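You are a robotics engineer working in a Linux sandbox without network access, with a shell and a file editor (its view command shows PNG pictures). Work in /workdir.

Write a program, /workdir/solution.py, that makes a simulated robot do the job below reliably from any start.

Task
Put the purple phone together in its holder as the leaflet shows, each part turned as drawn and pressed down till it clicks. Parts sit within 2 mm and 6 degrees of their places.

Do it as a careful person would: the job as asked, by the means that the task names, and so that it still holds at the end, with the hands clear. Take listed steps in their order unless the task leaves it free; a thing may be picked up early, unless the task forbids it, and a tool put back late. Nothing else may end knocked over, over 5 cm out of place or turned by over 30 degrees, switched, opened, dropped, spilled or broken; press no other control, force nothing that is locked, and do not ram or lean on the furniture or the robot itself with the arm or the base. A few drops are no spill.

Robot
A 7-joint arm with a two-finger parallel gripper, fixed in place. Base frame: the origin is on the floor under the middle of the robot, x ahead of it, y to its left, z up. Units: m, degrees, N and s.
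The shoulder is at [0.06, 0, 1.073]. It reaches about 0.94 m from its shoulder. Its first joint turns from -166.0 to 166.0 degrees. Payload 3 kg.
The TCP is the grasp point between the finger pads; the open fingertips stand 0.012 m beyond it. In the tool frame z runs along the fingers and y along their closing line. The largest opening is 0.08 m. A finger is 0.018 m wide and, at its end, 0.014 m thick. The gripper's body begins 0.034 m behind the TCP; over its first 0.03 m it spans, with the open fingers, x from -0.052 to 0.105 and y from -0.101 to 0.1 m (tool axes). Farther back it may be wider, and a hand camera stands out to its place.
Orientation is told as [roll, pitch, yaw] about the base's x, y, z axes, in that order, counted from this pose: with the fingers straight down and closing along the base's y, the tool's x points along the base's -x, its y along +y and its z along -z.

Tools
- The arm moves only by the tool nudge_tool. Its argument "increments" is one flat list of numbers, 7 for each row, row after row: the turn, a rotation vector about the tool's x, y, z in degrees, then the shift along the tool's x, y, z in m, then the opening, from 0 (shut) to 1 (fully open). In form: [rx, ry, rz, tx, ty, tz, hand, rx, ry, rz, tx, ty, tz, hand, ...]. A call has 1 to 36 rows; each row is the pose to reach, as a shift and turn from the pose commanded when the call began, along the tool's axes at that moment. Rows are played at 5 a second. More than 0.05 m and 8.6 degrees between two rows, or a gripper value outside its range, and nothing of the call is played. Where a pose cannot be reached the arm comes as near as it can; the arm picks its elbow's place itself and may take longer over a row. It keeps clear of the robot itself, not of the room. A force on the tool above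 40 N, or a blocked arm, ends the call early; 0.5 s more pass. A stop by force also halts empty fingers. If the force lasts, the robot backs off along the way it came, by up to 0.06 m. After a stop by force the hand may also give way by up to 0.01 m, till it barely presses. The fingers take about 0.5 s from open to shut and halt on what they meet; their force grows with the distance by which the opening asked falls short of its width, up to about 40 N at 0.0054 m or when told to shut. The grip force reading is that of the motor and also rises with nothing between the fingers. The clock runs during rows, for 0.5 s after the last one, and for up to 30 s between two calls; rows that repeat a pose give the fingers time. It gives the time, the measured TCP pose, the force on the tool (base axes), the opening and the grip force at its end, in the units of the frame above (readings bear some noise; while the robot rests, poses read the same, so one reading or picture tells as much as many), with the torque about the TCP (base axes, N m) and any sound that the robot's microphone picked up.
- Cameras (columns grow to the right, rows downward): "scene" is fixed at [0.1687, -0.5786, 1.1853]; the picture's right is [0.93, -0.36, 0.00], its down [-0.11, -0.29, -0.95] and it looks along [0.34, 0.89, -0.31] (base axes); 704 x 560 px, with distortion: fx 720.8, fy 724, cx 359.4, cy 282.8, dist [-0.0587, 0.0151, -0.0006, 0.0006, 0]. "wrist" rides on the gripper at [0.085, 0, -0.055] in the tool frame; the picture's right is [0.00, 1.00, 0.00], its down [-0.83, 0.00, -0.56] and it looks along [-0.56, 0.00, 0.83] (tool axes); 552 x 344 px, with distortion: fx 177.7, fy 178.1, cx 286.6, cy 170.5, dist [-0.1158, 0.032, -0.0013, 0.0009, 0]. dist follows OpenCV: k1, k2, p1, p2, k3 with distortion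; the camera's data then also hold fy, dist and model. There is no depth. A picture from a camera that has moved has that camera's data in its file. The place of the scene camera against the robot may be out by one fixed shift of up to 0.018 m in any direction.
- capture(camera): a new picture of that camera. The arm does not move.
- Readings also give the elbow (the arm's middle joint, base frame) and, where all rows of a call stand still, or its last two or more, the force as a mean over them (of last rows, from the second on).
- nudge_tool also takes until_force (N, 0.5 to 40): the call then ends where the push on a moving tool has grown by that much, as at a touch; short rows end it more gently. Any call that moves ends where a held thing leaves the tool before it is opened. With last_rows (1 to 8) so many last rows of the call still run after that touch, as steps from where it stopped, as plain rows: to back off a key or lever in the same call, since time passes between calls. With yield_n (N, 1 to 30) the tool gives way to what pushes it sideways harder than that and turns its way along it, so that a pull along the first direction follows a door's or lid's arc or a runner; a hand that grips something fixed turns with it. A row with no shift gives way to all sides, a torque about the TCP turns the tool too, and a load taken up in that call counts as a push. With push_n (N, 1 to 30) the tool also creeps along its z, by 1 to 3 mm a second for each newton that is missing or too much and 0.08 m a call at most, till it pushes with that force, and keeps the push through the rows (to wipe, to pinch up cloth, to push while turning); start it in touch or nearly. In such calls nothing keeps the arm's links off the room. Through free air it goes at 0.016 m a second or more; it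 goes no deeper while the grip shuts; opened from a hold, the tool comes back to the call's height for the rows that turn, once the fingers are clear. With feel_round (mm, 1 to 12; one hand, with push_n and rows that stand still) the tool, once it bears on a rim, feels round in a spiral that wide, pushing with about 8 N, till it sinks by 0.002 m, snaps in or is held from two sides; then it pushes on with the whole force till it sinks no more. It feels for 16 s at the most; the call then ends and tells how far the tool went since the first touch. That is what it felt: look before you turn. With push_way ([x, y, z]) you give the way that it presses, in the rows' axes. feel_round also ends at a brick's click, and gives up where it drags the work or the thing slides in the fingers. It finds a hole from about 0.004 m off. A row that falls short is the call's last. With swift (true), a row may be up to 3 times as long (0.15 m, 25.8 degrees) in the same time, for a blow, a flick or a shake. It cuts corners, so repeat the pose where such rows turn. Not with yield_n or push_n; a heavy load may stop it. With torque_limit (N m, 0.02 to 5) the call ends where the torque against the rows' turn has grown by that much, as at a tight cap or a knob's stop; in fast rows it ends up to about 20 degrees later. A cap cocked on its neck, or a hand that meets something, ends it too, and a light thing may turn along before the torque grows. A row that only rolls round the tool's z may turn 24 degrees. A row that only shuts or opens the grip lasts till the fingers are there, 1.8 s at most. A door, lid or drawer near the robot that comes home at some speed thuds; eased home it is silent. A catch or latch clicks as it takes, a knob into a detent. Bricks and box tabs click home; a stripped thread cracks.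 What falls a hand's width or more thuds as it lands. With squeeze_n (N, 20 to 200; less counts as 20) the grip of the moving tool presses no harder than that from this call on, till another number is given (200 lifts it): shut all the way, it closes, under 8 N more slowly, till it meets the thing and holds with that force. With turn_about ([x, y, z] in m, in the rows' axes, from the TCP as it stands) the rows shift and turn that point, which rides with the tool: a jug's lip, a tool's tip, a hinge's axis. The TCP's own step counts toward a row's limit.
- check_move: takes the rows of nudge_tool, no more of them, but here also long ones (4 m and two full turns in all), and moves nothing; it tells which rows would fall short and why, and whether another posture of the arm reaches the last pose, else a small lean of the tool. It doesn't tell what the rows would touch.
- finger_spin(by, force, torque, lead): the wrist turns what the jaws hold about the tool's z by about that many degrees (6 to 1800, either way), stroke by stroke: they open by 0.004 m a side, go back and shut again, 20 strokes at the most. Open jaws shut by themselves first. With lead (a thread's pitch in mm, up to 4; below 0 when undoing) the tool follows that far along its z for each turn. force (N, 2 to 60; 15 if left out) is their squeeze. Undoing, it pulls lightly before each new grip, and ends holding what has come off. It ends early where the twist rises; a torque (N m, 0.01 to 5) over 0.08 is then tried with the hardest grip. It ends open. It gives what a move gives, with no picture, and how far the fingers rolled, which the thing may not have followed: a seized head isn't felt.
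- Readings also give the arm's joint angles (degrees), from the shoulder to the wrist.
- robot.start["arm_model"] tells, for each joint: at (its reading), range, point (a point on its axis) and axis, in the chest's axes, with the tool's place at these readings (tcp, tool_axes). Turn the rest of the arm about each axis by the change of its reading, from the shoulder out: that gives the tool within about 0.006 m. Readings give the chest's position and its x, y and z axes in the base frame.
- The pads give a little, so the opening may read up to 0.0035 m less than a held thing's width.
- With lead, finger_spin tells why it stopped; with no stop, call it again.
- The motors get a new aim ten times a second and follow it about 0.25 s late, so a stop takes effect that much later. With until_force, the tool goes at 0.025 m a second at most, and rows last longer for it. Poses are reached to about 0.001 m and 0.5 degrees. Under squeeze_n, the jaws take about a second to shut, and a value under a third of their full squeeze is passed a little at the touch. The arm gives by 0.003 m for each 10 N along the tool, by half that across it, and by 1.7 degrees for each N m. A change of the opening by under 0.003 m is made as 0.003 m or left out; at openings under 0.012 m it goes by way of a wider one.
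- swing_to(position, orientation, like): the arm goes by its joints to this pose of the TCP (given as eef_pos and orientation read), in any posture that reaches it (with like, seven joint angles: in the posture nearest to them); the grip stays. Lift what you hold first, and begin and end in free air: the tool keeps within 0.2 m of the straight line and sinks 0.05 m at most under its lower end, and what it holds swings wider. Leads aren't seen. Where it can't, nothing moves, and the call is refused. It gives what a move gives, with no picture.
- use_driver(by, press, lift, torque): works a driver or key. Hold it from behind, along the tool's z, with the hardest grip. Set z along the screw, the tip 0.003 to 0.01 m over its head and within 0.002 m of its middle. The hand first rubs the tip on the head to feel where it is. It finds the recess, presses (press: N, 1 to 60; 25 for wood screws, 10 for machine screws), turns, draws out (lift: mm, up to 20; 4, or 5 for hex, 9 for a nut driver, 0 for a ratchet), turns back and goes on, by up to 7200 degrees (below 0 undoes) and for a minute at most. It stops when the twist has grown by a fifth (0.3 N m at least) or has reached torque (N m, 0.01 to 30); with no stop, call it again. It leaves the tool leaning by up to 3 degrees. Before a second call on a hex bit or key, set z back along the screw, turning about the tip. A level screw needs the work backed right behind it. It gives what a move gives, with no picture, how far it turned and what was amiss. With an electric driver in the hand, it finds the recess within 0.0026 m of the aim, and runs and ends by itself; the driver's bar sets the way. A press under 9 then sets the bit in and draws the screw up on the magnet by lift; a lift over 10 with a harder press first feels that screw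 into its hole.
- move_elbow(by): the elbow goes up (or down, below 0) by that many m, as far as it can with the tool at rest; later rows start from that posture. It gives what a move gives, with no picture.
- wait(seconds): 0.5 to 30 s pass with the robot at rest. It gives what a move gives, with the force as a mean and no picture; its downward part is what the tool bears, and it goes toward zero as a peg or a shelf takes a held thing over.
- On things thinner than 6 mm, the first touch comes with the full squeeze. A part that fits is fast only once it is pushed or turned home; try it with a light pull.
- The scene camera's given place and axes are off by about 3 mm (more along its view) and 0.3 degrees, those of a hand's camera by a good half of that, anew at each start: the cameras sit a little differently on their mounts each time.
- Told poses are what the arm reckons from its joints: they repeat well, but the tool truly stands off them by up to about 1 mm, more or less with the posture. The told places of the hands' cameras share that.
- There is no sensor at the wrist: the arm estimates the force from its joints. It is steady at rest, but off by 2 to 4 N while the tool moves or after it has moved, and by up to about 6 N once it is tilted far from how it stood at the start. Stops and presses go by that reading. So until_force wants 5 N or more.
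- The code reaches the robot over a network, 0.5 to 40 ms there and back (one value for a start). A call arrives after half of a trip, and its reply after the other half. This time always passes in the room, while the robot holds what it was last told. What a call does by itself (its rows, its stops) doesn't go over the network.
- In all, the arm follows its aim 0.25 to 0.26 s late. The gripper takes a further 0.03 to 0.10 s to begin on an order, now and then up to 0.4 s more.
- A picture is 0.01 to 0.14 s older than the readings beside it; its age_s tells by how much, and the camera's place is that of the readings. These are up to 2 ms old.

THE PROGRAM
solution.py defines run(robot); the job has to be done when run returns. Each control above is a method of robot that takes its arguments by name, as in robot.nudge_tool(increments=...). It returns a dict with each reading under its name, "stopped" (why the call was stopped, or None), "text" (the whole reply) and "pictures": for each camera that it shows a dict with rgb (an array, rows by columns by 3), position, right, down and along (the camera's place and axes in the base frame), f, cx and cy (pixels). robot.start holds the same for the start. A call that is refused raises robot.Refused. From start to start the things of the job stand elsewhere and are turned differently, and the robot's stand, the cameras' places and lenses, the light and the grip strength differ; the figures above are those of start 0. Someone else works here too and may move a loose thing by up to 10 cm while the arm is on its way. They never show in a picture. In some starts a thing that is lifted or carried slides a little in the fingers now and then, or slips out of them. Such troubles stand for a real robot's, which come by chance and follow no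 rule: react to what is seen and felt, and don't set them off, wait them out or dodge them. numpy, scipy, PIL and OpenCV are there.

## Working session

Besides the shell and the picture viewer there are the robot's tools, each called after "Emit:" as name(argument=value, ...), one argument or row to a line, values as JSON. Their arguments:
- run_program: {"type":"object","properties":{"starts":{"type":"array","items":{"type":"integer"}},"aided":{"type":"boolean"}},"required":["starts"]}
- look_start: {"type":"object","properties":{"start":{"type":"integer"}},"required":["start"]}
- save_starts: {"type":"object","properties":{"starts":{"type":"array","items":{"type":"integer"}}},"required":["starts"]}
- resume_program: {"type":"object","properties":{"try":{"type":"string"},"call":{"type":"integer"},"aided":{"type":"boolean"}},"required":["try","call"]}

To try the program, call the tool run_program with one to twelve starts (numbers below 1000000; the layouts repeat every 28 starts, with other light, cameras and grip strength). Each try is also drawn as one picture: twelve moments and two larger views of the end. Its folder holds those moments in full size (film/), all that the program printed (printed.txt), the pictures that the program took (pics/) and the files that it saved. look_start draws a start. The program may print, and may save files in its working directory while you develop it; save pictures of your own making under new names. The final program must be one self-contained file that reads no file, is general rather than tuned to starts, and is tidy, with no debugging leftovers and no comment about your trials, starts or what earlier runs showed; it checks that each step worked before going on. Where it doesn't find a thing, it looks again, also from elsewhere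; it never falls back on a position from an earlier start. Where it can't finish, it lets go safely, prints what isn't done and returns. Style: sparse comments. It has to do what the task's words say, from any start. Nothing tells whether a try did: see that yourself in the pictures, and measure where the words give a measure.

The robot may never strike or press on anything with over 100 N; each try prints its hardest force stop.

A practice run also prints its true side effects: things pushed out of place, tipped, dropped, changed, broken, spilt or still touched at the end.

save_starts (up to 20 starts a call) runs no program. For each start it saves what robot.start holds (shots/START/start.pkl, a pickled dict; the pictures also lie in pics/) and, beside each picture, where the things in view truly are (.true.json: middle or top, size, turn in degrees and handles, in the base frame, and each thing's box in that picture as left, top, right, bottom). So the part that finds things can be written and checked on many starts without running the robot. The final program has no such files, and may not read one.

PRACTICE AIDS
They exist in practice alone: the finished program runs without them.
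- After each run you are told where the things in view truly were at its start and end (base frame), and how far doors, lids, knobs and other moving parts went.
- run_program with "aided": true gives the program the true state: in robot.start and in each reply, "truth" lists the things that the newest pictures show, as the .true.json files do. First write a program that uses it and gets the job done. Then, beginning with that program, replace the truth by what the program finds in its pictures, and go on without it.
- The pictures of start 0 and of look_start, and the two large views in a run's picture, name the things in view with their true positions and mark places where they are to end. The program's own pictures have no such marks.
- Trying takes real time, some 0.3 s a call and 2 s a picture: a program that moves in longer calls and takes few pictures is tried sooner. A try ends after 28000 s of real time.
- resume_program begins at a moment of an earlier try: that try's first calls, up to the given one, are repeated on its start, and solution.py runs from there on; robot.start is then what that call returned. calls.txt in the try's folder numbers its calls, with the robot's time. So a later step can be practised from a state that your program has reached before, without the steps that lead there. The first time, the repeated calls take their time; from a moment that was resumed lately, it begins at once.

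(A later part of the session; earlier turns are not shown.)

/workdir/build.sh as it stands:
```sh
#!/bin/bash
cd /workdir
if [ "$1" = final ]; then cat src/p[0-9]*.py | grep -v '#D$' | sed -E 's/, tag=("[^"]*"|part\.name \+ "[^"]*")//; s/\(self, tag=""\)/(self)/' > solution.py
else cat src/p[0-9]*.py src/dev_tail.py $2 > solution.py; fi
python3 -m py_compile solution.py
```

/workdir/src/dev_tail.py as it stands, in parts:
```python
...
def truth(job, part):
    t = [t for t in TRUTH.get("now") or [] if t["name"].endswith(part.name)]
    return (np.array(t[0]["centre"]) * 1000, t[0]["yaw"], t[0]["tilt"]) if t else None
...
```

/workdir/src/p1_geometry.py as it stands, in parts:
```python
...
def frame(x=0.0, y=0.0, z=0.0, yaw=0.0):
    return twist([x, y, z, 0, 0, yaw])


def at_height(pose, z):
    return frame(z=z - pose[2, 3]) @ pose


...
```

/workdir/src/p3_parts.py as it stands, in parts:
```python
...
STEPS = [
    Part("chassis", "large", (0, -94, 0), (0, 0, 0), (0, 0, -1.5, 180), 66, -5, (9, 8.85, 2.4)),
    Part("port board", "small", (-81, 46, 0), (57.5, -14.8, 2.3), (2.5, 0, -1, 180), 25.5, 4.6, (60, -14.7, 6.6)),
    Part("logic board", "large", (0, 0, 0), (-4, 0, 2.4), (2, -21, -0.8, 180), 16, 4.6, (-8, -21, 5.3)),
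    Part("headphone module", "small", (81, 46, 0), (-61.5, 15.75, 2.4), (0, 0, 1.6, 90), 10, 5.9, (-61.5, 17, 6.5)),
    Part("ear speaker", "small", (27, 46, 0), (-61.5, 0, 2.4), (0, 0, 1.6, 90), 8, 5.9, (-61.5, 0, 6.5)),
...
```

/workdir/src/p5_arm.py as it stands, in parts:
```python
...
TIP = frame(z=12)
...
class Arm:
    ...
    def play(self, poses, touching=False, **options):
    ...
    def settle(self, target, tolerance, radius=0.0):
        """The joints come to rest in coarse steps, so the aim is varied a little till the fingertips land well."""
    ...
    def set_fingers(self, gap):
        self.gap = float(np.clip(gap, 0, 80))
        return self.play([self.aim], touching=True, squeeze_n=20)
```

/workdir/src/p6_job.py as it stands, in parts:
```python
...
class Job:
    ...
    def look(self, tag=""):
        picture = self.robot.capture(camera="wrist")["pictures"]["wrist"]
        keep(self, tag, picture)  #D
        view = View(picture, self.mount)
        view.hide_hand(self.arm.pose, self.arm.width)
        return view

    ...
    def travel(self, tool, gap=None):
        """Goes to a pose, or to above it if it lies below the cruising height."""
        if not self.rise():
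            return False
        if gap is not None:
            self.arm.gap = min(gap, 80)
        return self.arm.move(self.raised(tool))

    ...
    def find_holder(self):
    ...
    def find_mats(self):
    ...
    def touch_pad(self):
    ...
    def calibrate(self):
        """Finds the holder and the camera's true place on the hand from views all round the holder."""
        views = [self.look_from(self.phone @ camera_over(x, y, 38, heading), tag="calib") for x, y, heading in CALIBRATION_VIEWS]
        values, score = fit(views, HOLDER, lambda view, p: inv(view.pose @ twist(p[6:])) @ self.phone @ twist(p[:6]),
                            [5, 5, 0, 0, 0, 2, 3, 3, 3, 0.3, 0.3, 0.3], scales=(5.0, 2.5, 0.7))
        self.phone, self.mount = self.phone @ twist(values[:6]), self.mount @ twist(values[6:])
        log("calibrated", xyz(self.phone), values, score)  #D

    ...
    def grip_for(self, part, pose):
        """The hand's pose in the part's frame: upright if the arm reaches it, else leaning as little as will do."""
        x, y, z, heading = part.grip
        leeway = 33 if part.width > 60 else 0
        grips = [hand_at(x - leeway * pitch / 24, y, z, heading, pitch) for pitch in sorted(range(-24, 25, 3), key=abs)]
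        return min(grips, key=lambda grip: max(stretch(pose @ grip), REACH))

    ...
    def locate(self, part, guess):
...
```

```bash
cd /workdir && for s in 13 2; do grep -E "TRIAL|LOST|>>|^Z" runs/020_start$s/printed.txt | cut -c1-170; done
```

```text
Z [750.9  750.64 750.66 751.35] 750.9891530732099 751.3843103217475
TRIAL link_board 15 0.9 ez 0.11 | w 1.8 F 0.0 tilt 0 | w -1.0 F 20.2 tilt 0
TRIAL link_board 15 0.6 ez 0.11 | w 2.2 F 0.1 tilt 0 | w -1.0 F 20.4 tilt 5
TRIAL link_board 15 0.3 ez 0.11 | w -0.2 F 2.0 tilt 4 | w -1.0 F 18.5 tilt 4
TRIAL link_board 15 0.0 ez 0.11 | w -0.3 F 2.4 tilt 6 | w -1.1 F 18.0 tilt 6
TRIAL link_board 15 down ez 0.01 | w -0.1 F 4.9 tilt None | w -1.0 F 20.2 tilt 4
TRIAL link_board 15 0.9 ez 0.01 | w 2.0 F 0.1 tilt 0 | w -1.6 F 17.7 tilt 22
TRIAL link_board 15 0.6 ez -0.09 | w 2.4 F 0.0 tilt 0 | w -1.1 F 19.6 tilt 7
TRIAL link_board 15 0.3 ez 0.01 | w 1.9 F 0.1 tilt 0 | w -1.5 F 17.9 tilt 21
TRIAL link_board 15 0.0 ez 0.01 | w -0.2 F 1.2 tilt 15 | w -1.1 F 17.6 tilt 15
TRIAL link_board 15 down ez 0.91 | w -0.7 F 1.4 tilt None | w -1.2 F 20.3 tilt 5
TRIAL link_board 11 0.9 ez 0.01 | w 1.0 F 0.1 tilt 0 | w -1.0 F 23.9 tilt 3
TRIAL link_board 11 0.6 ez 0.01 | w 2.0 F 0.1 tilt 0 | w -1.3 F 21.0 tilt 15
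TRIAL link_board 11 0.3 ez 0.11 | w 0.7 F 0.0 tilt 0 | w -1.3 F 22.0 tilt 9
TRIAL link_board 11 0.0 ez 0.11 | w 1.7 F 0.1 tilt 0 | w -1.3 F 23.9 tilt 8
TRIAL link_board 11 down ez 0.11 | w 0.2 F 5.0 tilt None | w -1.0 F 20.0 tilt 0
TRIAL link_board 11 0.9 ez 0.21 | w 1.1 F 0.1 tilt 0 | w -1.1 F 21.1 tilt 11
TRIAL link_board 11 0.6 ez 0.01 | w 1.9 F 0.0 tilt 0 | w -1.3 F 22.9 tilt 9
TRIAL link_board 11 0.3 ez 0.31 | w 0.1 F 0.5 tilt 0 | w -0.9 F 16.7 tilt 0
TRIAL link_board 11 0.0 ez -0.29 | w 2.1 F 0.1 tilt 0 | w -1.0 F 22.1 tilt 0
TRIAL link_board 11 down ez -0.29 | w -1.6 F 0.4 tilt None | w -1.1 F 20.8 tilt 12
TRIAL micro_sim 15 0.9 ez 0.41 | w 2.0 F 0.0 tilt 0 | w -1.2 F 17.2 tilt 8
TRIAL micro_sim 15 0.6 ez 0.31 | w 1.8 F 0.0 tilt 0 | w -1.0 F 19.7 tilt 4
TRIAL micro_sim 15 0.3 ez -0.39 | w 2.0 F 0.1 tilt 0 | w -1.3 F 19.8 tilt 6
TRIAL micro_sim 15 0.0 ez -0.39 | w 1.6 F 0.1 tilt 0 | w -1.0 F 19.8 tilt 4
TRIAL micro_sim 15 down ez 0.41 | w -1.1 F 1.9 tilt None | w -1.0 F 20.3 tilt 3
TRIAL micro_sim 15 0.9 ez 0.21 | w 1.1 F 0.1 tilt 0 | w -1.3 F 19.5 tilt 9
TRIAL micro_sim 15 0.6 ez 0.21 | w 1.6 F 0.2 tilt 0 | w -1.3 F 20.1 tilt 5
TRIAL micro_sim 15 0.3 ez -0.59 | w 1.6 F 0.0 tilt 0 | w -1.3 F 20.0 tilt 9
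TRIAL micro_sim 15 0.0 ez 0.01 | w 1.6 F 0.0 tilt 0 | w -1.0 F 20.1 tilt 0
TRIAL micro_sim 15 down ez 0.21 | w -1.7 F -0.1 tilt None | w -1.3 F 17.4 tilt 10
TRIAL micro_sim 12 0.9 ez 0.41 | w 1.7 F 0.0 tilt 0 | w -3.7 F 22.2 tilt 110
TRIAL memory_card 15 0.9 ez 0.01 | w 2.3 F 0.1 tilt 0 | w -1.3 F 19.5 tilt 8
TRIAL memory_card 15 0.6 ez -0.39 | w 0.7 F 0.1 tilt 0 | w -1.3 F 20.4 tilt 7
TRIAL memory_card 15 0.3 ez 0.61 | w 1.6 F 0.1 tilt 0 | w -1.6 F 17.8 tilt 17
TRIAL memory_card 15 0.0 ez 0.51 | w -0.3 F 1.8 tilt 10 | w -1.3 F 19.3 tilt 10
TRIAL memory_card 15 down ez 0.51 | w -0.7 F 2.0 tilt None | w -1.3 F 20.3 tilt 5
TRIAL memory_card 15 0.9 ez -0.09 | w 1.6 F 0.0 tilt 0 | w -1.3 F 20.2 tilt 8
TRIAL memory_card 15 0.6 ez -0.09 | w 1.6 F 0.0 tilt 0 | w -1.0 F 19.7 tilt 4
TRIAL memory_card 15 0.3 ez 0.11 | w 2.2 F 0.0 tilt 0 | w -1.3 F 19.8 tilt 11
TRIAL memory_card 15 0.0 ez 0.11 | w 1.6 F 0.1 tilt 0 | w -1.3 F 20.1 tilt 6
TRIAL memory_card 15 down ez 0.51 | w 0.2 F 1.1 tilt None | w -1.3 F 16.5 tilt 8
TRIAL memory_card 11 0.9 ez 0.11 | w 1.7 F 0.0 tilt 0 | w -1.6 F 24.2 tilt 17
TRIAL memory_card 11 0.6 ez 0.11 | w 2.3 F 0.0 tilt 0 | w -1.6 F 22.6 tilt 13
TRIAL memory_card 11 0.3 ez 0.01 | w 0.1 F 0.0 tilt 0 | w -1.1 F 23.2 tilt 0
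TRIAL memory_card 11 0.0 ez 0.01 | w -0.1 F 0.6 tilt 0 | w -1.0 F 17.0 tilt 0
TRIAL memory_card 11 down ez 0.01 | w -0.7 F 3.0 tilt None | w -1.1 F 22.1 tilt 0
TRIAL memory_card 11 0.9 ez 0.01 | w 1.0 F 0.0 tilt 0 | w -1.1 F 20.9 tilt 0
TRIAL memory_card 11 0.6 ez 0.11 | w 1.9 F 0.1 tilt 0 | w -1.6 F 22.6 tilt 13
TRIAL memory_card 11 0.3 ez -0.09 | w 2.4 F 0.0 tilt 0 | w -1.1 F 21.2 tilt 1
TRIAL memory_card 11 0.0 ez -0.19 | w 0.1 F 0.0 tilt 0 | w -1.1 F 22.9 tilt 0
TRIAL memory_card 11 down ez -0.19 | w -0.3 F 4.4 tilt None | w -1.5 F 18.9 tilt 18
Z [752.57 752.91 753.39 753.13] 752.8567097048905 752.2843103217475
TRIAL link_board 15 0.9 ez -0.06 | w 0.8 F 0.0 tilt 0 | w -0.9 F 17.6 tilt 4
TRIAL link_board 15 0.6 ez -0.06 | w 1.1 F 0.0 tilt 0 | w -0.9 F 17.4 tilt 5
TRIAL link_board 15 0.3 ez -0.16 | w 0.1 F 0.0 tilt 0 | w -0.9 F 18.1 tilt 0
TRIAL link_board 15 0.0 ez -0.16 | w 0.1 F 0.0 tilt 0 | w -0.9 F 17.5 tilt 0
TRIAL link_board 15 down ez 0.74 | w -1.1 F 0.0 tilt None | w -0.8 F 16.9 tilt 4
TRIAL link_board 15 0.9 ez -0.16 | w 1.2 F 0.0 tilt 0 | w -0.9 F 16.4 tilt 0
TRIAL link_board 15 0.6 ez -0.16 | w 0.1 F 0.0 tilt 0 | w -0.9 F 17.5 tilt 5
TRIAL link_board 15 0.3 ez -0.16 | w 0.1 F 0.1 tilt 0 | w -0.9 F 18.3 tilt 0
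TRIAL link_board 15 0.0 ez -0.16 | w 0.1 F 0.1 tilt 0 | w -0.9 F 18.3 tilt 0
TRIAL link_board 15 down ez -0.16 | w -0.2 F 2.8 tilt None | w -0.9 F 16.8 tilt 0
TRIAL link_board 11 0.9 ez 0.14 | w 1.1 F 0.1 tilt 0 | w -1.1 F 18.5 tilt 13
TRIAL link_board 11 0.6 ez 0.14 | w 0.9 F 0.0 tilt 0 | w -1.1 F 18.2 tilt 12
TRIAL link_board 11 0.3 ez -0.06 | w 0.1 F 0.1 tilt 11 | w -1.1 F 17.9 tilt 11
TRIAL link_board 11 0.0 ez -0.06 | w 0.1 F 0.4 tilt 9 | w -1.1 F 18.2 tilt 9
TRIAL link_board 11 down ez 0.54 | w -0.8 F 1.5 tilt None | w -1.1 F 18.1 tilt 8
TRIAL link_board 11 0.9 ez -0.26 | w 0.9 F 0.0 tilt 0 | w -1.2 F 19.8 tilt 16
TRIAL link_board 11 0.6 ez -0.26 | w 0.8 F 0.1 tilt 0 | w -1.2 F 19.8 tilt 18
TRIAL link_board 11 0.3 ez 0.74 | w 0.0 F 0.9 tilt 14 | w -1.1 F 17.4 tilt 14
TRIAL link_board 11 0.0 ez 0.74 | w 0.0 F 0.0 tilt 0 | w -0.9 F 18.7 tilt 0
TRIAL link_board 11 down ez 0.14 | w 0.1 F 7.8 tilt None | w -0.9 F 18.5 tilt 0
TRIAL micro_sim 15 0.9 ez 0.04 | w 1.1 F 0.2 tilt 0 | w -0.9 F 17.1 tilt 0
TRIAL micro_sim 15 0.6 ez 0.04 | w 0.1 F 0.1 tilt 0 | w -0.9 F 17.2 tilt 0
TRIAL micro_sim 15 0.3 ez 0.04 | w 0.1 F 0.1 tilt 0 | w -0.9 F 17.5 tilt 0
TRIAL micro_sim 15 0.0 ez 0.04 | w 0.1 F 0.1 tilt 0 | w -0.9 F 17.7 tilt 0
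TRIAL micro_sim 15 down ez 0.44 | w -1.1 F 1.2 tilt None | w -0.9 F 16.9 tilt 0
TRIAL micro_sim 15 0.9 ez -0.06 | w 1.1 F 0.1 tilt 0 | w -0.9 F 17.0 tilt 4
TRIAL micro_sim 15 0.6 ez -0.06 | w 1.1 F 0.0 tilt 0 | w -0.9 F 16.9 tilt 0
TRIAL micro_sim 15 0.3 ez -0.36 | w 0.1 F 0.1 tilt 0 | w -0.9 F 17.4 tilt 0
TRIAL micro_sim 15 0.0 ez -0.06 | w 0.1 F 0.1 tilt 0 | w -0.9 F 17.6 tilt 0
TRIAL micro_sim 15 down ez 0.84 | w -0.5 F 3.1 tilt None | w -0.9 F 16.9 tilt 4
TRIAL micro_sim 12 0.9 ez -0.06 | w 1.1 F 0.1 tilt 0 | w -1.0 F 17.6 tilt 0
TRIAL micro_sim 12 0.6 ez -0.16 | w 1.0 F 0.0 tilt 0 | w -1.0 F 17.8 tilt 0
TRIAL micro_sim 12 0.3 ez -0.26 | w 0.0 F 0.1 tilt 0 | w -1.0 F 17.9 tilt 0
TRIAL micro_sim 12 0.0 ez -0.06 | w 0.0 F 0.0 tilt 0 | w -1.0 F 18.4 tilt 0
TRIAL micro_sim 12 down ez 0.84 | w -0.3 F 3.4 tilt None | w -1.0 F 18.2 tilt 0
TRIAL micro_sim 12 0.9 ez -0.26 | w 1.0 F 0.1 tilt 0 | w -1.3 F 16.0 tilt 7
TRIAL micro_sim 12 0.6 ez -0.26 | w 0.7 F 0.1 tilt 0 | w -1.1 F 20.0 tilt 4
TRIAL micro_sim 12 0.3 ez -0.66 | w -0.1 F 0.1 tilt 0 | w -1.0 F 17.7 tilt 0
TRIAL micro_sim 12 0.0 ez 0.34 | w 0.0 F 0.0 tilt 0 | w -1.0 F 17.3 tilt 0
TRIAL micro_sim 12 down ez -0.36 | w -0.8 F 3.7 tilt None | w -1.4 F 16.0 tilt 10
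TRIAL memory_card 15 0.9 ez 0.14 | w 0.6 F 0.0 tilt 0 | w -0.9 F 17.3 tilt 0
TRIAL memory_card 15 0.6 ez 0.24 | w 0.1 F 0.0 tilt 0 | w -0.9 F 17.4 tilt 0
TRIAL memory_card 15 0.3 ez 0.54 | w 0.1 F 0.2 tilt 0 | w -0.9 F 17.6 tilt 0
TRIAL memory_card 15 0.0 ez -0.06 | w 0.1 F 0.1 tilt 0 | w -0.9 F 17.8 tilt 0
TRIAL memory_card 15 down ez 0.84 | w -0.6 F 2.3 tilt None | w -0.9 F 17.1 tilt 5
TRIAL memory_card 15 0.9 ez -0.06 | w 1.1 F 0.1 tilt 0 | w -1.2 F 17.3 tilt 7
TRIAL memory_card 15 0.6 ez -0.06 | w 0.8 F 0.0 tilt 0 | w -0.9 F 17.0 tilt 0
TRIAL memory_card 15 0.3 ez -0.06 | w 0.1 F 0.1 tilt 0 | w -0.9 F 17.4 tilt 0
TRIAL memory_card 15 0.0 ez -0.06 | w 0.1 F 0.0 tilt 0 | w -0.9 F 17.8 tilt 0
TRIAL memory_card 15 down ez 0.14 | w -0.1 F 5.2 tilt None | w -0.9 F 17.1 tilt 0
TRIAL memory_card 11 0.9 ez -0.76 | w 1.1 F 0.0 tilt 0 | w -1.0 F 18.2 tilt 4
TRIAL memory_card 11 0.6 ez -0.36 | w 1.0 F 0.0 tilt 0 | w -1.1 F 17.8 tilt 5
TRIAL memory_card 11 0.3 ez -0.26 | w -0.1 F 0.1 tilt 0 | w -1.0 F 18.1 tilt 0
TRIAL memory_card 11 0.0 ez -0.36 | w 0.0 F 0.0 tilt 0 | w -1.0 F 18.0 tilt 0
TRIAL memory_card 11 down ez 0.54 | w -1.2 F 1.2 tilt None | w -1.3 F 18.1 tilt 7
TRIAL memory_card 11 0.9 ez 0.44 | w 0.7 F 0.1 tilt 0 | w -1.0 F 17.6 tilt 0
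TRIAL memory_card 11 0.6 ez -0.06 | w 1.0 F 0.0 tilt 0 | w -1.0 F 18.0 tilt 0
TRIAL memory_card 11 0.3 ez 0.14 | w 0.0 F 0.0 tilt 0 | w -1.0 F 18.2 tilt 2
TRIAL memory_card 11 0.0 ez 0.14 | w 0.0 F 0.0 tilt 0 | w -1.0 F 18.3 tilt 2
TRIAL memory_card 11 down ez 0.64 | w -0.8 F 3.2 tilt None | w -1.0 F 17.7 tilt 1
```

```bash
cd /workdir
cat > x5.py <<'EOF'
from dataclasses import replace
def exp(self):
    self.find_holder(); self.touch_pad()
    self.calibrate(); self.find_mats()
    P={p.name:p for p in STEPS}; arm=self.arm; rng=np.random.default_rng(1)
    zs=[]
    for name in ("zoom camera","wide camera","selfie camera","ear speaker"):
        part=P[name]; zs.append(self.locate(part,self.mats["small"]@frame(*part.rest[:2],0,part.rest[2]))[2,3])
    z=np.mean(zs+[self.mats["small"][2,3]]); print("Z",np.array(zs),z,self.mats["small"][2,3])
    def tilt(part,tag):
        self.look(tag); t=truth(self,part); return t and t[2]
    def fingers(gap,sq):
        arm.gap=gap; arm.play([arm.aim],touching=True,squeeze_n=sq)
    modes=[(7,200,.35),(3.6,200,.35),(3.6,20,.35),(7,200,.1),(3.6,200,.1),(3.6,20,.1)]
    for name,grips in (("link board",(((0,-2,-1,90),15),)),("micro sim",(((0,0,-1.8,180),12),((0,0,-1.8,90),15))),("memory card",(((-2,0,-1.8,180),11),((0,-2,-1.8,90),15)))):
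      lost=False
      for grip,w in grips:
        if lost: break
        part=replace(P[name],grip=grip,width=w); home=pose=at_height(self.locate(part,self.mats["small"]@frame(*part.rest[:2],0,part.rest[2])),z)
        for k in range(12):
            g0,sq,off=modes[k%6]
            g=self.grip_for(part,pose); T=pose@g
            if k==0: self.travel(T,w+7)
            T=T@frame(0,rng.normal(0,.25))
            arm.settle(T,0.4); err=(arm.pose@TIP-T@TIP)[:3,3]
            if g0!=7: fingers(w+g0,200)
            wa=arm.width-w
            fingers(w+off,sq); w0=arm.width-w; f0=arm.reply["grip_force"]
            t1=None
            if w0<0.55: arm.set_fingers(0)
            t1=tilt(part,"s2")
            print("TRIAL",name.replace(" ","_"),w,g0,sq,off,"ez %.2f"%err[2],"| %.1f w %.1f F %.1f"%(wa,w0,f0),"| w %.1f F"%(arm.width-w),arm.reply["grip_force"],"tilt",t1,flush=True)
            if t1 is None or t1>40: lost=True; arm.set_fingers(w+7); break
            fingers(w+7,200)
Job.run=exp
EOF
./build.sh dev x5.py
```

```text
(no output)
```

Emit:
run_program(
  starts=[13,0],
  aided=true,
)

```text
start 13: the program ran to its end; ended at 414 s after 424 calls; force stops 0; side effects: none; picture: runs/021_start13/film.png
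truly, at the start (base frame, m): phone chassis middle [0.519, 0.583, 0.755], turned -96.0 degrees; logic board middle [0.612, 0.574, 0.753], turned -96.0 degrees; port board middle [0.669, 0.198, 0.753], turned -91.0 degrees; selfie camera middle [0.668, 0.144, 0.753], turned -91.0 degrees; ear speaker middle [0.667, 0.09, 0.753], turned -91.0 degrees; headphone module middle [0.666, 0.036, 0.753], turned -91.0 degrees; speaker block middle [0.619, 0.199, 0.754], turned -91.0 degrees; coin motor middle [0.618, 0.145, 0.753], turned -91.0 degrees; wide camera middle [0.617, 0.091, 0.753], turned -91.0 degrees; zoom camera middle [0.616, 0.037, 0.753], turned -91.0 degrees; square shield middle [0.567, 0.2, 0.752], turned -91.0 degrees; long shield middle [0.566, 0.146, 0.752], turned -91.0 degrees; micro sim middle [0.565, 0.092, 0.751], turned -91.0 degrees; memory card middle [0.564, 0.038, 0.751], turned -91.0 degrees; link board middle [0.515, 0.201, 0.752], turned -91.0 degrees; pouch battery middle [0.73, 0.17, 0.753], turned -91.0 degrees
truly, at the end (base frame, m): phone chassis middle [0.519, 0.583, 0.755], turned -96.0 degrees; logic board middle [0.612, 0.574, 0.753], turned -96.0 degrees; port board middle [0.669, 0.198, 0.753], turned -91.0 degrees; selfie camera middle [0.668, 0.144, 0.753], turned -91.0 degrees; ear speaker middle [0.667, 0.09, 0.753], turned -91.0 degrees; headphone module middle [0.666, 0.036, 0.753], turned -91.0 degrees; speaker block middle [0.619, 0.199, 0.754], turned -91.0 degrees; coin motor middle [0.618, 0.145, 0.753], turned -91.0 degrees; zoom camera middle [0.616, 0.037, 0.753], turned -91.0 degrees; square shield middle [0.567, 0.2, 0.752], turned -91.0 degrees; long shield middle [0.566, 0.146, 0.752], turned -91.0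 degrees; micro sim middle [0.565, 0.093, 0.751], turned -93.0 degrees; memory card middle [0.565, 0.038, 0.751], turned -92.0 degrees; pouch battery middle [0.73, 0.17, 0.753], turned -91.0 degrees; charging coil middle [0.729, 0.063, 0.752], turned -91.0 degrees; antenna cover middle [0.514, 0.147, 0.754], turned -1.0 degrees
.6 F 0.0 | w 0.6 F 0.0 tilt 0
 165    settle 1 [-0.28 -0.1  -0.03 -0.1  -0.1   0.17] [-1.07 -0.13 -1.78]
TRIAL memory_card 11 7 200 0.1 ez 0.03 | 6.5 w 0.6 F 0.0 | w 0.6 F 0.0 tilt 0
 166    settle 1 [-0.28 -0.09 -0.03 -0.1  -0.1   0.17] [-1.04 -0.19 -1.83]
TRIAL memory_card 11 3.6 200 0.1 ez 0.03 | 3.6 w 0.6 F 0.1 | w 0.6 F 0.1 tilt 0
 168    settle 2 [ 0.23  0.24  0.07 -0.1  -0.1   0.17] [-0.05 -0.13 -1.68]
TRIAL memory_card 11 3.6 20 0.1 ez -0.07 | 3.6 w 0.6 F 0.1 | w 0.6 F 0.1 tilt 0
 171   search [1.5 1.5 0.  0. ] 0.95
 172   refine [ 1.34  1.73 -0.57 -1.44] 0.89 [564.38  37.98 750.83 -92.3 ] (array([564.,  38., 751.]), -91.0, 0)
 172    settle 3 [ 0.07 -0.31  0.27  0.4  -0.1  -0.2 ] [-0.08 -0.51 -1.02]
TRIAL memory_card 15 7 200 0.35 ez -0.27 | 6.6 w 0.6 F 0.0 | w 0.6 F 0.0 tilt 0
 174    settle 1 [ 0.    0.32  0.27 -0.1  -0.1  -0.2 ] [-0.74 -0.77 -0.84]
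TRIAL memory_card 15 3.6 200 0.35 ez -0.27 | 3.6 w 0.6 F 0.1 | w 0.6 F 0.1 tilt 0
 177    settle 4 [ 0.38 -0.16 -0.83 -0.1  -0.5   0.  ] [-1.68 -0.36 -0.53]
TRIAL memory_card 15 3.6 20 0.35 ez 0.83 | 3.6 w 0.6 F 0.0 | w 0.6 F 0.0 tilt 0
 179    settle 1 [ 0.28  0.23 -0.03 -0.1  -0.    0.  ] [-2.02 -0.2  -1.35]
TRIAL memory_card 15 7 200 0.1 ez 0.03 | 6.6 w 0.6 F 0.0 | w 0.6 F 0.0 tilt 0
 181    settle 5 [-0.31  0.17  0.17 -0.3  -0.    0.  ] [-1.12  0.07 -1.43]
TRIAL memory_card 15 3.6 200 0.1 ez -0.17 | 3.6 w 0.6 F 0.1 | w 0.6 F 0.1 tilt 0
 183    settle 2 [-0.04 -0.23 -0.43  0.1  -0.2   0.1 ] [-0.77 -0.4  -0.87]
TRIAL memory_card 15 3.6 20 0.1 ez 0.43 | 3.6 w 0.6 F 0.0 | w 0.6 F 0.0 tilt 0
 185    settle 1 [-0.2   0.33 -0.13  0.1  -0.2   0.1 ] [ 0.18 -0.21 -0.45]
TRIAL memory_card 15 7 200 0.35 ez 0.13 | 6.6 w 0.6 F 0.1 | w 0.6 F 0.1 tilt 0
 187    settle 1 [ 0.06 -0.29 -0.13  0.1  -0.2   0.1 ] [-0.1  -0.09 -0.14]
TRIAL memory_card 15 3.6 200 0.35 ez 0.13 | 3.6 w 0.6 F 0.0 | w 0.6 F 0.0 tilt 0
 188    settle 1 [-0.1   0.22 -0.13  0.1  -0.2   0.1 ] [ 0.25 -0.29 -0.71]
TRIAL memory_card 15 3.6 20 0.35 ez 0.13 | 3.6 w 0.6 F 0.1 | w 0.6 F 0.1 tilt 0
 191    settle 4 [-0.14 -0.45 -0.13 -0.   -0.1  -0.2 ] [-0.8  -0.9  -1.16]
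TRIAL memory_card 15 7 200 0.1 ez 0.13 | 6.6 w 0.6 F 0.1 | w 0.6 F 0.1 tilt 0
 193    settle 2 [-0.24 -0.24 -0.13 -0.   -0.1  -0.2 ] [-1.31 -1.2  -1.17]
TRIAL memory_card 15 3.6 200 0.1 ez 0.13 | 3.6 w 0.6 F 0.1 | w 0.6 F 0.1 tilt 0
 195    settle 3 [ 0.26 -0.29 -0.13 -0.5  -0.1  -0.2 ] [-1.86 -0.26 -0.9 ]
TRIAL memory_card 15 3.6 20 0.1 ez 0.13 | 3.6 w 0.6 F 0.0 | w 0.6 F 0.0 tilt 0

start 0: the program ran to its end; ended at 436 s after 451 calls; force stops 0; side effects: none; picture: runs/021_start0/film.png
truly, at the start (base frame, m): phone chassis middle [0.483, 0.607, 0.755], turned -93.0 degrees; logic board middle [0.577, 0.601, 0.753], turned -93.0 degrees; port board middle [0.617, 0.217, 0.753], turned -85.0 degrees; selfie camera middle [0.622, 0.163, 0.753], turned -85.0 degrees; ear speaker middle [0.626, 0.109, 0.753], turned -85.0 degrees; headphone module middle [0.63, 0.055, 0.753], turned -85.0 degrees; speaker block middle [0.567, 0.212, 0.754], turned -85.0 degrees; coin motor middle [0.572, 0.159, 0.753], turned -85.0 degrees; wide camera middle [0.576, 0.105, 0.753], turned -85.0 degrees; zoom camera middle [0.581, 0.051, 0.753], turned -85.0 degrees; square shield middle [0.515, 0.208, 0.752], turned -85.0 degrees; long shield middle [0.52, 0.154, 0.752], turned -85.0 degrees; micro sim middle [0.524, 0.101, 0.751], turned -85.0 degrees; memory card middle [0.529, 0.047, 0.751], turned -85.0 degrees; link board middle [0.464, 0.204, 0.752], turned -85.0 degrees; pouch battery middle [0.681, 0.195, 0.753], turned -85.0 degrees
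truly, at the end (base frame, m): phone chassis middle [0.483, 0.607, 0.755], turned -93.0 degrees; logic board middle [0.577, 0.601, 0.753], turned -93.0 degrees; port board middle [0.617, 0.217, 0.753], turned -85.0 degrees; selfie camera middle [0.622, 0.163, 0.753], turned -85.0 degrees; headphone module middle [0.63, 0.055, 0.753], turned -85.0 degrees; speaker block middle [0.567, 0.212, 0.754], turned -85.0 degrees; coin motor middle [0.572, 0.159, 0.753], turned -85.0 degrees; zoom camera middle [0.581, 0.051, 0.753], turned -85.0 degrees; square shield middle [0.515, 0.208, 0.752], turned -85.0 degrees; long shield middle [0.52, 0.154, 0.752], turned -85.0 degrees; micro sim middle [0.525, 0.101, 0.751], turned -86.0 degrees; memory card middle [0.529, 0.046, 0.751], turned -86.0 degrees; link board middle [0.464, 0.204, 0.752], turned -85.0 degrees; pouch battery middle [0.681, 0.195, 0.753], turned -85.0 degrees; charging coil middle [0.69, 0.087, 0.752], turned -85.0 degrees; antenna cover middle [0.468, 0.15, 0.754], turned 5.0 degrees
0
 184    settle 3 [ 0.16 -0.09  0.08  0.2   0.1   0.04] [-1.51  0.66  1.78]
TRIAL memory_card 11 7 200 0.1 ez -0.08 | 6.9 w -0.1 F 0.2 | w -1.1 F 22.6 tilt 0
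 187    settle 1 [ 0.16 -0.08  0.08  0.2   0.1   0.04] [-1.5   0.69  1.71]
TRIAL memory_card 11 3.6 200 0.1 ez -0.08 | 3.9 w -0.1 F 0.5 | w -1.1 F 23.5 tilt 0
 189    settle 1 [0.16 0.06 0.08 0.2  0.1  0.04] [-1.5   0.7   1.72]
TRIAL memory_card 11 3.6 20 0.1 ez -0.08 | 3.9 w -0.1 F 0.1 | w -1.1 F 23.1 tilt 0
 192   search [0.5 1.5 0.  0. ] 0.95
 193   refine [ 0.47  1.56 -0.21 -0.71] 0.92 [529.21  47.3  750.77 -86.01] (array([529.,  47., 751.]), -85.0, 0)
 194    settle 3 [ 0.19  0.3  -0.22 -0.4  -0.1   0.19] [ 0.21  0.56 -0.59]
TRIAL memory_card 15 7 200 0.35 ez 0.22 | 6.9 w -0.1 F 0.3 | w -1.3 F 19.3 tilt 7
 196    settle 1 [ 0.19  0.23 -0.12 -0.4  -0.1   0.19] [-0.03  0.17 -1.01]
TRIAL memory_card 15 3.6 200 0.35 ez 0.12 | 3.7 w 0.7 F 0.1 | w 0.7 F 0.1 tilt 0
 198    settle 2 [ 0.24 -0.33  0.08 -0.1  -0.4  -0.21] [-0.91  1.61  1.26]
TRIAL memory_card 15 3.6 20 0.35 ez -0.08 | 3.7 w 0.7 F 0.1 | w 0.7 F 0.1 tilt 0
 200    settle 1 [ 0.14 -0.05  0.08 -0.1  -0.4  -0.21] [-1.11  2.44  1.95]
TRIAL memory_card 15 7 200 0.1 ez -0.08 | 6.7 w -0.1 F 1.1 | w -0.9 F 17.7 tilt 3
 202    settle 1 [ 0.04 -0.45 -0.02 -0.3   0.1  -0.21] [-0.69  1.31 -0.85]
TRIAL memory_card 15 3.6 200 0.1 ez 0.02 | 4.1 w 0.1 F 0.0 | w -0.9 F 19.0 tilt 0
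 205    settle 1 [-0.07 -0.04 -0.02  0.1   0.3  -0.21] [-3.13  2.11 -0.84]
TRIAL memory_card 15 3.6 20 0.1 ez 0.02 | 4.1 w 0.1 F 0.1 | w -0.9 F 19.6 tilt 0
 208    settle 2 [-0.07 -0.39 -0.02  0.1   0.3   0.29] [-1.93  1.8  -0.35]
TRIAL memory_card 15 7 200 0.35 ez 0.02 | 7.1 w 0.1 F 0.1 | w -0.9 F 19.2 tilt 0
 210    settle 1 [-0.07  0.1  -0.02 -0.   -0.1  -0.11] [ 0.43 -0.25  0.03]
TRIAL memory_card 15 3.6 200 0.35 ez 0.02 | 4.1 w 0.1 F 0.1 | w -0.9 F 19.6 tilt 0
 213    settle 3 [ 0.39  0.23 -0.02 -0.   -0.1  -0.11] [-1.02 -0.04 -1.28]
TRIAL memory_card 15 3.6 20 0.35 ez 0.02 | 4.1 w 0.1 F 0.1 | w -0.9 F 18.9 tilt 0
 217    settle 5 [-0.49  0.11 -0.02 -0.   -0.1  -0.11] [-1.08 -0.94  1.09]
TRIAL memory_card 15 7 200 0.1 ez 0.02 | 7.1 w 0.1 F 0.1 | w -0.9 F 19.0 tilt 0
 219    settle 1 [-0.16 -0.06  0.08  0.   -0.1   0.39] [-0.94 -0.22  0.28]
TRIAL memory_card 15 3.6 200 0.1 ez -0.08 | 4.1 w 0.1 F 0.0 | w -0.9 F 19.3 tilt 0
 221    settle 1 [-0.16 -0.3   0.08  0.   -0.1   0.39] [-0.96 -0.23  0.28]
TRIAL memory_card 15 3.6 20 0.1 ez -0.08 | 4.1 w 0.1 F 0.1 | w -0.9 F 19.5 tilt 0
```

```bash
cd /workdir && for s in 13 0; do grep -E "TRIAL|LOST|>>|^Z" runs/021_start$s/printed.txt | cut -c7-170 | sort -k3,5 -s; done
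```

```text
link_board 15 3.6 20 0.1 ez -0.07 | 4.0 w 0.0 F 0.1 | w -1.0 F 16.9 tilt 3
link_board 15 3.6 20 0.1 ez 0.03 | 3.9 w 0.0 F 1.0 | w -1.2 F 20.0 tilt 6
micro_sim 12 3.6 20 0.1 ez 0.03 | 3.9 w 0.0 F 0.0 | w -1.1 F 19.9 tilt 0
micro_sim 12 3.6 20 0.1 ez -0.07 | 3.9 w 0.0 F 0.1 | w -1.1 F 20.4 tilt 0
micro_sim 15 3.6 20 0.1 ez 0.13 | 3.6 w 0.6 F 0.1 | w 0.6 F 0.1 tilt 0
micro_sim 15 3.6 20 0.1 ez 0.23 | 3.6 w 0.6 F 0.0 | w 0.6 F 0.0 tilt 0
memory_card 11 3.6 20 0.1 ez -0.17 | 3.6 w 0.6 F 0.1 | w 0.6 F 0.1 tilt 0
memory_card 11 3.6 20 0.1 ez -0.07 | 3.6 w 0.6 F 0.1 | w 0.6 F 0.1 tilt 0
memory_card 15 3.6 20 0.1 ez 0.43 | 3.6 w 0.6 F 0.0 | w 0.6 F 0.0 tilt 0
memory_card 15 3.6 20 0.1 ez 0.13 | 3.6 w 0.6 F 0.0 | w 0.6 F 0.0 tilt 0
link_board 15 3.6 20 0.35 ez -0.07 | 3.9 w 0.9 F 0.1 | w 0.9 F 0.1 tilt 0
link_board 15 3.6 20 0.35 ez -0.07 | 4.1 w 0.1 F 0.1 | w -1.0 F 20.4 tilt 0
micro_sim 12 3.6 20 0.35 ez -0.07 | 3.6 w 0.6 F 0.1 | w 0.6 F 0.1 tilt 0
micro_sim 12 3.6 20 0.35 ez -0.07 | 4.0 w 0.0 F 0.0 | w -1.1 F 19.7 tilt 0
micro_sim 15 3.6 20 0.35 ez 0.23 | 3.7 w 0.7 F 0.0 | w 0.7 F 0.0 tilt 0
micro_sim 15 3.6 20 0.35 ez 0.13 | 3.6 w 0.6 F 0.1 | w 0.6 F 0.1 tilt 0
memory_card 11 3.6 20 0.35 ez -0.07 | 3.6 w 0.6 F 0.0 | w 0.6 F 0.0 tilt 0
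memory_card 11 3.6 20 0.35 ez 0.03 | 3.6 w 0.6 F 0.0 | w 0.6 F 0.0 tilt 0
memory_card 15 3.6 20 0.35 ez 0.83 | 3.6 w 0.6 F 0.0 | w 0.6 F 0.0 tilt 0
memory_card 15 3.6 20 0.35 ez 0.13 | 3.6 w 0.6 F 0.1 | w 0.6 F 0.1 tilt 0
link_board 15 3.6 200 0.1 ez -0.17 | 4.1 w 0.1 F 0.0 | w -1.0 F 19.9 tilt 0
link_board 15 3.6 200 0.1 ez -0.07 | 3.9 w 0.0 F 0.5 | w -1.2 F 19.7 tilt 5
micro_sim 12 3.6 200 0.1 ez 0.03 | 3.9 w 0.0 F 0.0 | w -1.1 F 19.1 tilt 0
micro_sim 12 3.6 200 0.1 ez 0.03 | 4.0 w 0.0 F 0.1 | w -1.1 F 19.8 tilt 0
micro_sim 15 3.6 200 0.1 ez 0.13 | 3.6 w 0.6 F 0.0 | w 0.6 F 0.0 tilt 0
micro_sim 15 3.6 200 0.1 ez 0.23 | 3.6 w 0.6 F 0.1 | w 0.6 F 0.1 tilt 0
memory_card 11 3.6 200 0.1 ez 0.03 | 3.6 w 0.6 F 0.0 | w 0.6 F 0.0 tilt 0
memory_card 11 3.6 200 0.1 ez 0.03 | 3.6 w 0.6 F 0.1 | w 0.6 F 0.1 tilt 0
memory_card 15 3.6 200 0.1 ez -0.17 | 3.6 w 0.6 F 0.1 | w 0.6 F 0.1 tilt 0
memory_card 15 3.6 200 0.1 ez 0.13 | 3.6 w 0.6 F 0.1 | w 0.6 F 0.1 tilt 0
link_board 15 3.6 200 0.35 ez -0.37 | 3.9 w 0.9 F 0.0 | w 0.9 F 0.0 tilt 0
link_board 15 3.6 200 0.35 ez -0.07 | 4.0 w 0.0 F 0.1 | w -1.0 F 16.7 tilt 0
micro_sim 12 3.6 200 0.35 ez -0.07 | 3.6 w 0.6 F 0.0 | w 0.6 F 0.0 tilt 0
micro_sim 12 3.6 200 0.35 ez 0.03 | 4.0 w 0.0 F 0.0 | w -0.9 F 17.1 tilt 0
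micro_sim 15 3.6 200 0.35 ez 0.43 | 3.7 w 0.7 F 0.1 | w 0.7 F 0.1 tilt 0
micro_sim 15 3.6 200 0.35 ez 0.13 | 3.6 w 0.6 F 0.1 | w 0.6 F 0.1 tilt 0
memory_card 11 3.6 200 0.35 ez -0.07 | 3.6 w 0.6 F 0.0 | w 0.6 F 0.0 tilt 0
memory_card 11 3.6 200 0.35 ez 0.03 | 3.6 w 0.6 F 0.1 | w 0.6 F 0.1 tilt 0
memory_card 15 3.6 200 0.35 ez -0.27 | 3.6 w 0.6 F 0.1 | w 0.6 F 0.1 tilt 0
memory_card 15 3.6 200 0.35 ez 0.13 | 3.6 w 0.6 F 0.0 | w 0.6 F 0.0 tilt 0
link_board 15 7 200 0.1 ez -0.07 | 6.8 w 0.0 F 0.9 | w -1.0 F 17.3 tilt 0
link_board 15 7 200 0.1 ez -0.07 | 7.0 w 0.1 F 0.3 | w -1.1 F 19.6 tilt 7
micro_sim 12 7 200 0.1 ez -0.07 | 6.6 w -0.2 F 1.5 | w -0.9 F 17.0 tilt 1
micro_sim 12 7 200 0.1 ez -0.07 | 6.9 w 0.0 F 0.0 | w -0.9 F 17.6 tilt 0
micro_sim 15 7 200 0.1 ez 0.13 | 6.7 w -0.3 F 0.6 | w -1.3 F 17.0 tilt 12
micro_sim 15 7 200 0.1 ez 0.13 | 6.6 w 0.6 F 0.1 | w 0.6 F 0.1 tilt 0
memory_card 11 7 200 0.1 ez 0.03 | 6.5 w 0.6 F 0.1 | w 0.6 F 0.1 tilt 0
memory_card 11 7 200 0.1 ez 0.03 | 6.5 w 0.6 F 0.0 | w 0.6 F 0.0 tilt 0
memory_card 15 7 200 0.1 ez 0.03 | 6.6 w 0.6 F 0.0 | w 0.6 F 0.0 tilt 0
memory_card 15 7 200 0.1 ez 0.13 | 6.6 w 0.6 F 0.1 | w 0.6 F 0.1 tilt 0
link_board 15 7 200 0.35 ez -0.37 | 6.8 w 0.9 F 0.0 | w 0.9 F 0.0 tilt 0
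link_board 15 7 200 0.35 ez -0.07 | 7.1 w 0.1 F 0.0 | w -1.0 F 19.9 tilt 0
micro_sim 12 7 200 0.35 ez -0.07 | 6.9 w 0.0 F 0.2 | w -1.3 F 19.7 tilt 7
micro_sim 12 7 200 0.35 ez 0.03 | 6.9 w 0.0 F 0.2 | w -0.9 F 19.5 tilt 0
micro_sim 15 7 200 0.35 ez 0.43 | 6.8 w 0.0 F 0.4 | w -1.3 F 20.2 tilt 10
micro_sim 15 7 200 0.35 ez 0.03 | 6.6 w 0.6 F 0.1 | w 0.6 F 0.1 tilt 0
memory_card 11 7 200 0.35 ez -0.07 | 6.5 w 0.6 F 0.0 | w 0.6 F 0.0 tilt 0
memory_card 11 7 200 0.35 ez -0.17 | 6.5 w 0.6 F 0.1 | w 0.6 F 0.1 tilt 0
memory_card 15 7 200 0.35 ez -0.27 | 6.6 w 0.6 F 0.0 | w 0.6 F 0.0 tilt 0
memory_card 15 7 200 0.35 ez 0.13 | 6.6 w 0.6 F 0.1 | w 0.6 F 0.1 tilt 0
.23 751.32 751.3  750.63] 751.1749125112001 751.4000000000001
link_board 15 3.6 20 0.1 ez 0.02 | 3.7 w -0.1 F 1.2 | w -1.2 F 19.2 tilt 10
link_board 15 3.6 20 0.1 ez 0.02 | 4.1 w 0.1 F 0.0 | w -0.9 F 19.9 tilt 0
micro_sim 12 3.6 20 0.1 ez 0.12 | 3.9 w -0.1 F 0.1 | w -1.1 F 19.2 tilt 5
micro_sim 12 3.6 20 0.1 ez 0.12 | 3.9 w -0.1 F 0.0 | w -1.0 F 18.5 tilt 0
micro_sim 15 3.6 20 0.1 ez -0.48 | 4.1 w 0.1 F 0.1 | w -0.9 F 19.3 tilt 0
micro_sim 15 3.6 20 0.1 ez 0.02 | 4.0 w 0.0 F 0.1 | w -0.9 F 19.6 tilt 0
memory_card 11 3.6 20 0.1 ez 0.22 | 3.9 w -0.1 F 0.3 | w -1.1 F 23.3 tilt 0
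memory_card 11 3.6 20 0.1 ez -0.08 | 3.9 w -0.1 F 0.1 | w -1.1 F 23.1 tilt 0
memory_card 15 3.6 20 0.1 ez 0.02 | 4.1 w 0.1 F 0.1 | w -0.9 F 19.6 tilt 0
memory_card 15 3.6 20 0.1 ez -0.08 | 4.1 w 0.1 F 0.1 | w -0.9 F 19.5 tilt 0
link_board 15 3.6 20 0.35 ez 0.12 | 4.1 w 0.1 F 0.4 | w -1.1 F 19.2 tilt 9
link_board 15 3.6 20 0.35 ez 0.02 | 3.8 w 0.8 F 0.0 | w 0.8 F 0.0 tilt 0
micro_sim 12 3.6 20 0.35 ez -0.28 | 3.9 w -0.1 F 0.0 | w -1.1 F 18.8 tilt 0
micro_sim 12 3.6 20 0.35 ez 0.12 | 4.0 w 0.0 F 0.0 | w -1.0 F 17.8 tilt 0
micro_sim 15 3.6 20 0.35 ez 0.22 | 4.0 w 0.0 F 0.0 | w -0.9 F 19.2 tilt 0
micro_sim 15 3.6 20 0.35 ez 0.12 | 4.0 w 0.0 F 0.1 | w -0.9 F 19.3 tilt 0
memory_card 11 3.6 20 0.35 ez -0.38 | 3.9 w 0.9 F 0.0 | w 0.9 F 0.0 tilt 0
memory_card 11 3.6 20 0.35 ez -0.28 | 3.9 w 0.9 F 0.0 | w 0.9 F 0.0 tilt 0
memory_card 15 3.6 20 0.35 ez -0.08 | 3.7 w 0.7 F 0.1 | w 0.7 F 0.1 tilt 0
memory_card 15 3.6 20 0.35 ez 0.02 | 4.1 w 0.1 F 0.1 | w -0.9 F 18.9 tilt 0
link_board 15 3.6 200 0.1 ez 0.02 | 3.9 w -0.1 F 0.1 | w -1.3 F 18.8 tilt 17
link_board 15 3.6 200 0.1 ez 0.02 | 4.0 w 0.0 F 0.0 | w -0.9 F 19.3 tilt 0
micro_sim 12 3.6 200 0.1 ez 0.22 | 3.9 w -0.1 F 0.0 | w -1.1 F 19.8 tilt 0
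micro_sim 12 3.6 200 0.1 ez 0.12 | 4.0 w 0.0 F 0.1 | w -1.1 F 18.9 tilt 0
micro_sim 15 3.6 200 0.1 ez -0.48 | 4.1 w 0.1 F 0.1 | w -0.9 F 19.4 tilt 0
micro_sim 15 3.6 200 0.1 ez 0.02 | 4.1 w 0.1 F 0.0 | w -1.0 F 19.9 tilt 1
memory_card 11 3.6 200 0.1 ez -0.38 | 3.9 w -0.1 F 0.4 | w -1.1 F 23.2 tilt 0
memory_card 11 3.6 200 0.1 ez -0.08 | 3.9 w -0.1 F 0.5 | w -1.1 F 23.5 tilt 0
memory_card 15 3.6 200 0.1 ez 0.02 | 4.1 w 0.1 F 0.0 | w -0.9 F 19.0 tilt 0
memory_card 15 3.6 200 0.1 ez -0.08 | 4.1 w 0.1 F 0.0 | w -0.9 F 19.3 tilt 0
link_board 15 3.6 200 0.35 ez 0.02 | 4.1 w 0.1 F 0.0 | w -0.9 F 19.6 tilt 0
link_board 15 3.6 200 0.35 ez 0.02 | 3.8 w 0.8 F 0.0 | w 0.8 F 0.0 tilt 0
micro_sim 12 3.6 200 0.35 ez -0.28 | 4.0 w 0.0 F 0.1 | w -1.1 F 19.5 tilt 0
micro_sim 12 3.6 200 0.35 ez 0.12 | 4.0 w 0.0 F 0.1 | w -1.0 F 18.2 tilt 0
micro_sim 15 3.6 200 0.35 ez 0.22 | 4.0 w 0.0 F 0.1 | w -1.0 F 19.5 tilt 0
micro_sim 15 3.6 200 0.35 ez 0.12 | 4.1 w 0.1 F 0.0 | w -1.0 F 19.6 tilt 4
memory_card 11 3.6 200 0.35 ez -0.38 | 3.9 w -0.1 F 0.0 | w -1.1 F 23.1 tilt 2
memory_card 11 3.6 200 0.35 ez 0.32 | 3.9 w 0.9 F 0.1 | w 0.9 F 0.1 tilt 0
memory_card 15 3.6 200 0.35 ez 0.12 | 3.7 w 0.7 F 0.1 | w 0.7 F 0.1 tilt 0
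memory_card 15 3.6 200 0.35 ez 0.02 | 4.1 w 0.1 F 0.1 | w -0.9 F 19.6 tilt 0
link_board 15 7 200 0.1 ez -0.58 | 6.9 w 0.0 F 0.8 | w -1.1 F 19.0 tilt 6
link_board 15 7 200 0.1 ez 0.02 | 6.8 w 0.0 F 1.0 | w -1.0 F 19.4 tilt 3
micro_sim 12 7 200 0.1 ez -0.28 | 6.9 w -0.1 F 0.1 | w -1.1 F 19.7 tilt 0
micro_sim 12 7 200 0.1 ez 0.12 | 7.0 w 0.0 F 0.1 | w -1.0 F 17.4 tilt 0
micro_sim 15 7 200 0.1 ez -0.48 | 7.1 w 0.1 F 0.0 | w -0.9 F 19.0 tilt 0
micro_sim 15 7 200 0.1 ez 0.02 | 7.1 w 0.1 F 0.0 | w -0.9 F 19.7 tilt 0
memory_card 11 7 200 0.1 ez -0.38 | 6.9 w -0.1 F 0.1 | w -1.1 F 23.2 tilt 0
memory_card 11 7 200 0.1 ez -0.08 | 6.9 w -0.1 F 0.2 | w -1.1 F 22.6 tilt 0
memory_card 15 7 200 0.1 ez -0.08 | 6.7 w -0.1 F 1.1 | w -0.9 F 17.7 tilt 3
memory_card 15 7 200 0.1 ez 0.02 | 7.1 w 0.1 F 0.1 | w -0.9 F 19.0 tilt 0
link_board 15 7 200 0.35 ez -0.08 | 7.1 w 0.1 F 0.1 | w -0.9 F 19.3 tilt 0
link_board 15 7 200 0.35 ez 0.02 | 6.8 w 0.8 F 0.0 | w 0.8 F 0.0 tilt 0
micro_sim 12 7 200 0.35 ez -0.28 | 7.1 w 0.1 F 0.0 | w -1.0 F 17.5 tilt 0
micro_sim 12 7 200 0.35 ez 0.12 | 6.9 w -0.1 F 0.0 | w -1.0 F 18.0 tilt 2
micro_sim 15 7 200 0.35 ez 0.22 | 7.0 w 0.0 F 0.2 | w -1.0 F 18.9 tilt 4
micro_sim 15 7 200 0.35 ez 0.22 | 7.1 w 0.1 F 0.1 | w -0.9 F 19.2 tilt 0
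memory_card 11 7 200 0.35 ez -0.68 | 7.1 w 0.1 F 0.0 | w -1.1 F 21.1 tilt 0
memory_card 11 7 200 0.35 ez 0.22 | 6.9 w -0.1 F 0.1 | w -1.1 F 22.9 tilt 0
memory_card 15 7 200 0.35 ez 0.22 | 6.9 w -0.1 F 0.3 | w -1.3 F 19.3 tilt 7
memory_card 15 7 200 0.35 ez 0.02 | 7.1 w 0.1 F 0.1 | w -0.9 F 19.2 tilt 0
.16 751.16 750.5  751.09] 750.9794822016452 750.9843103217476
```

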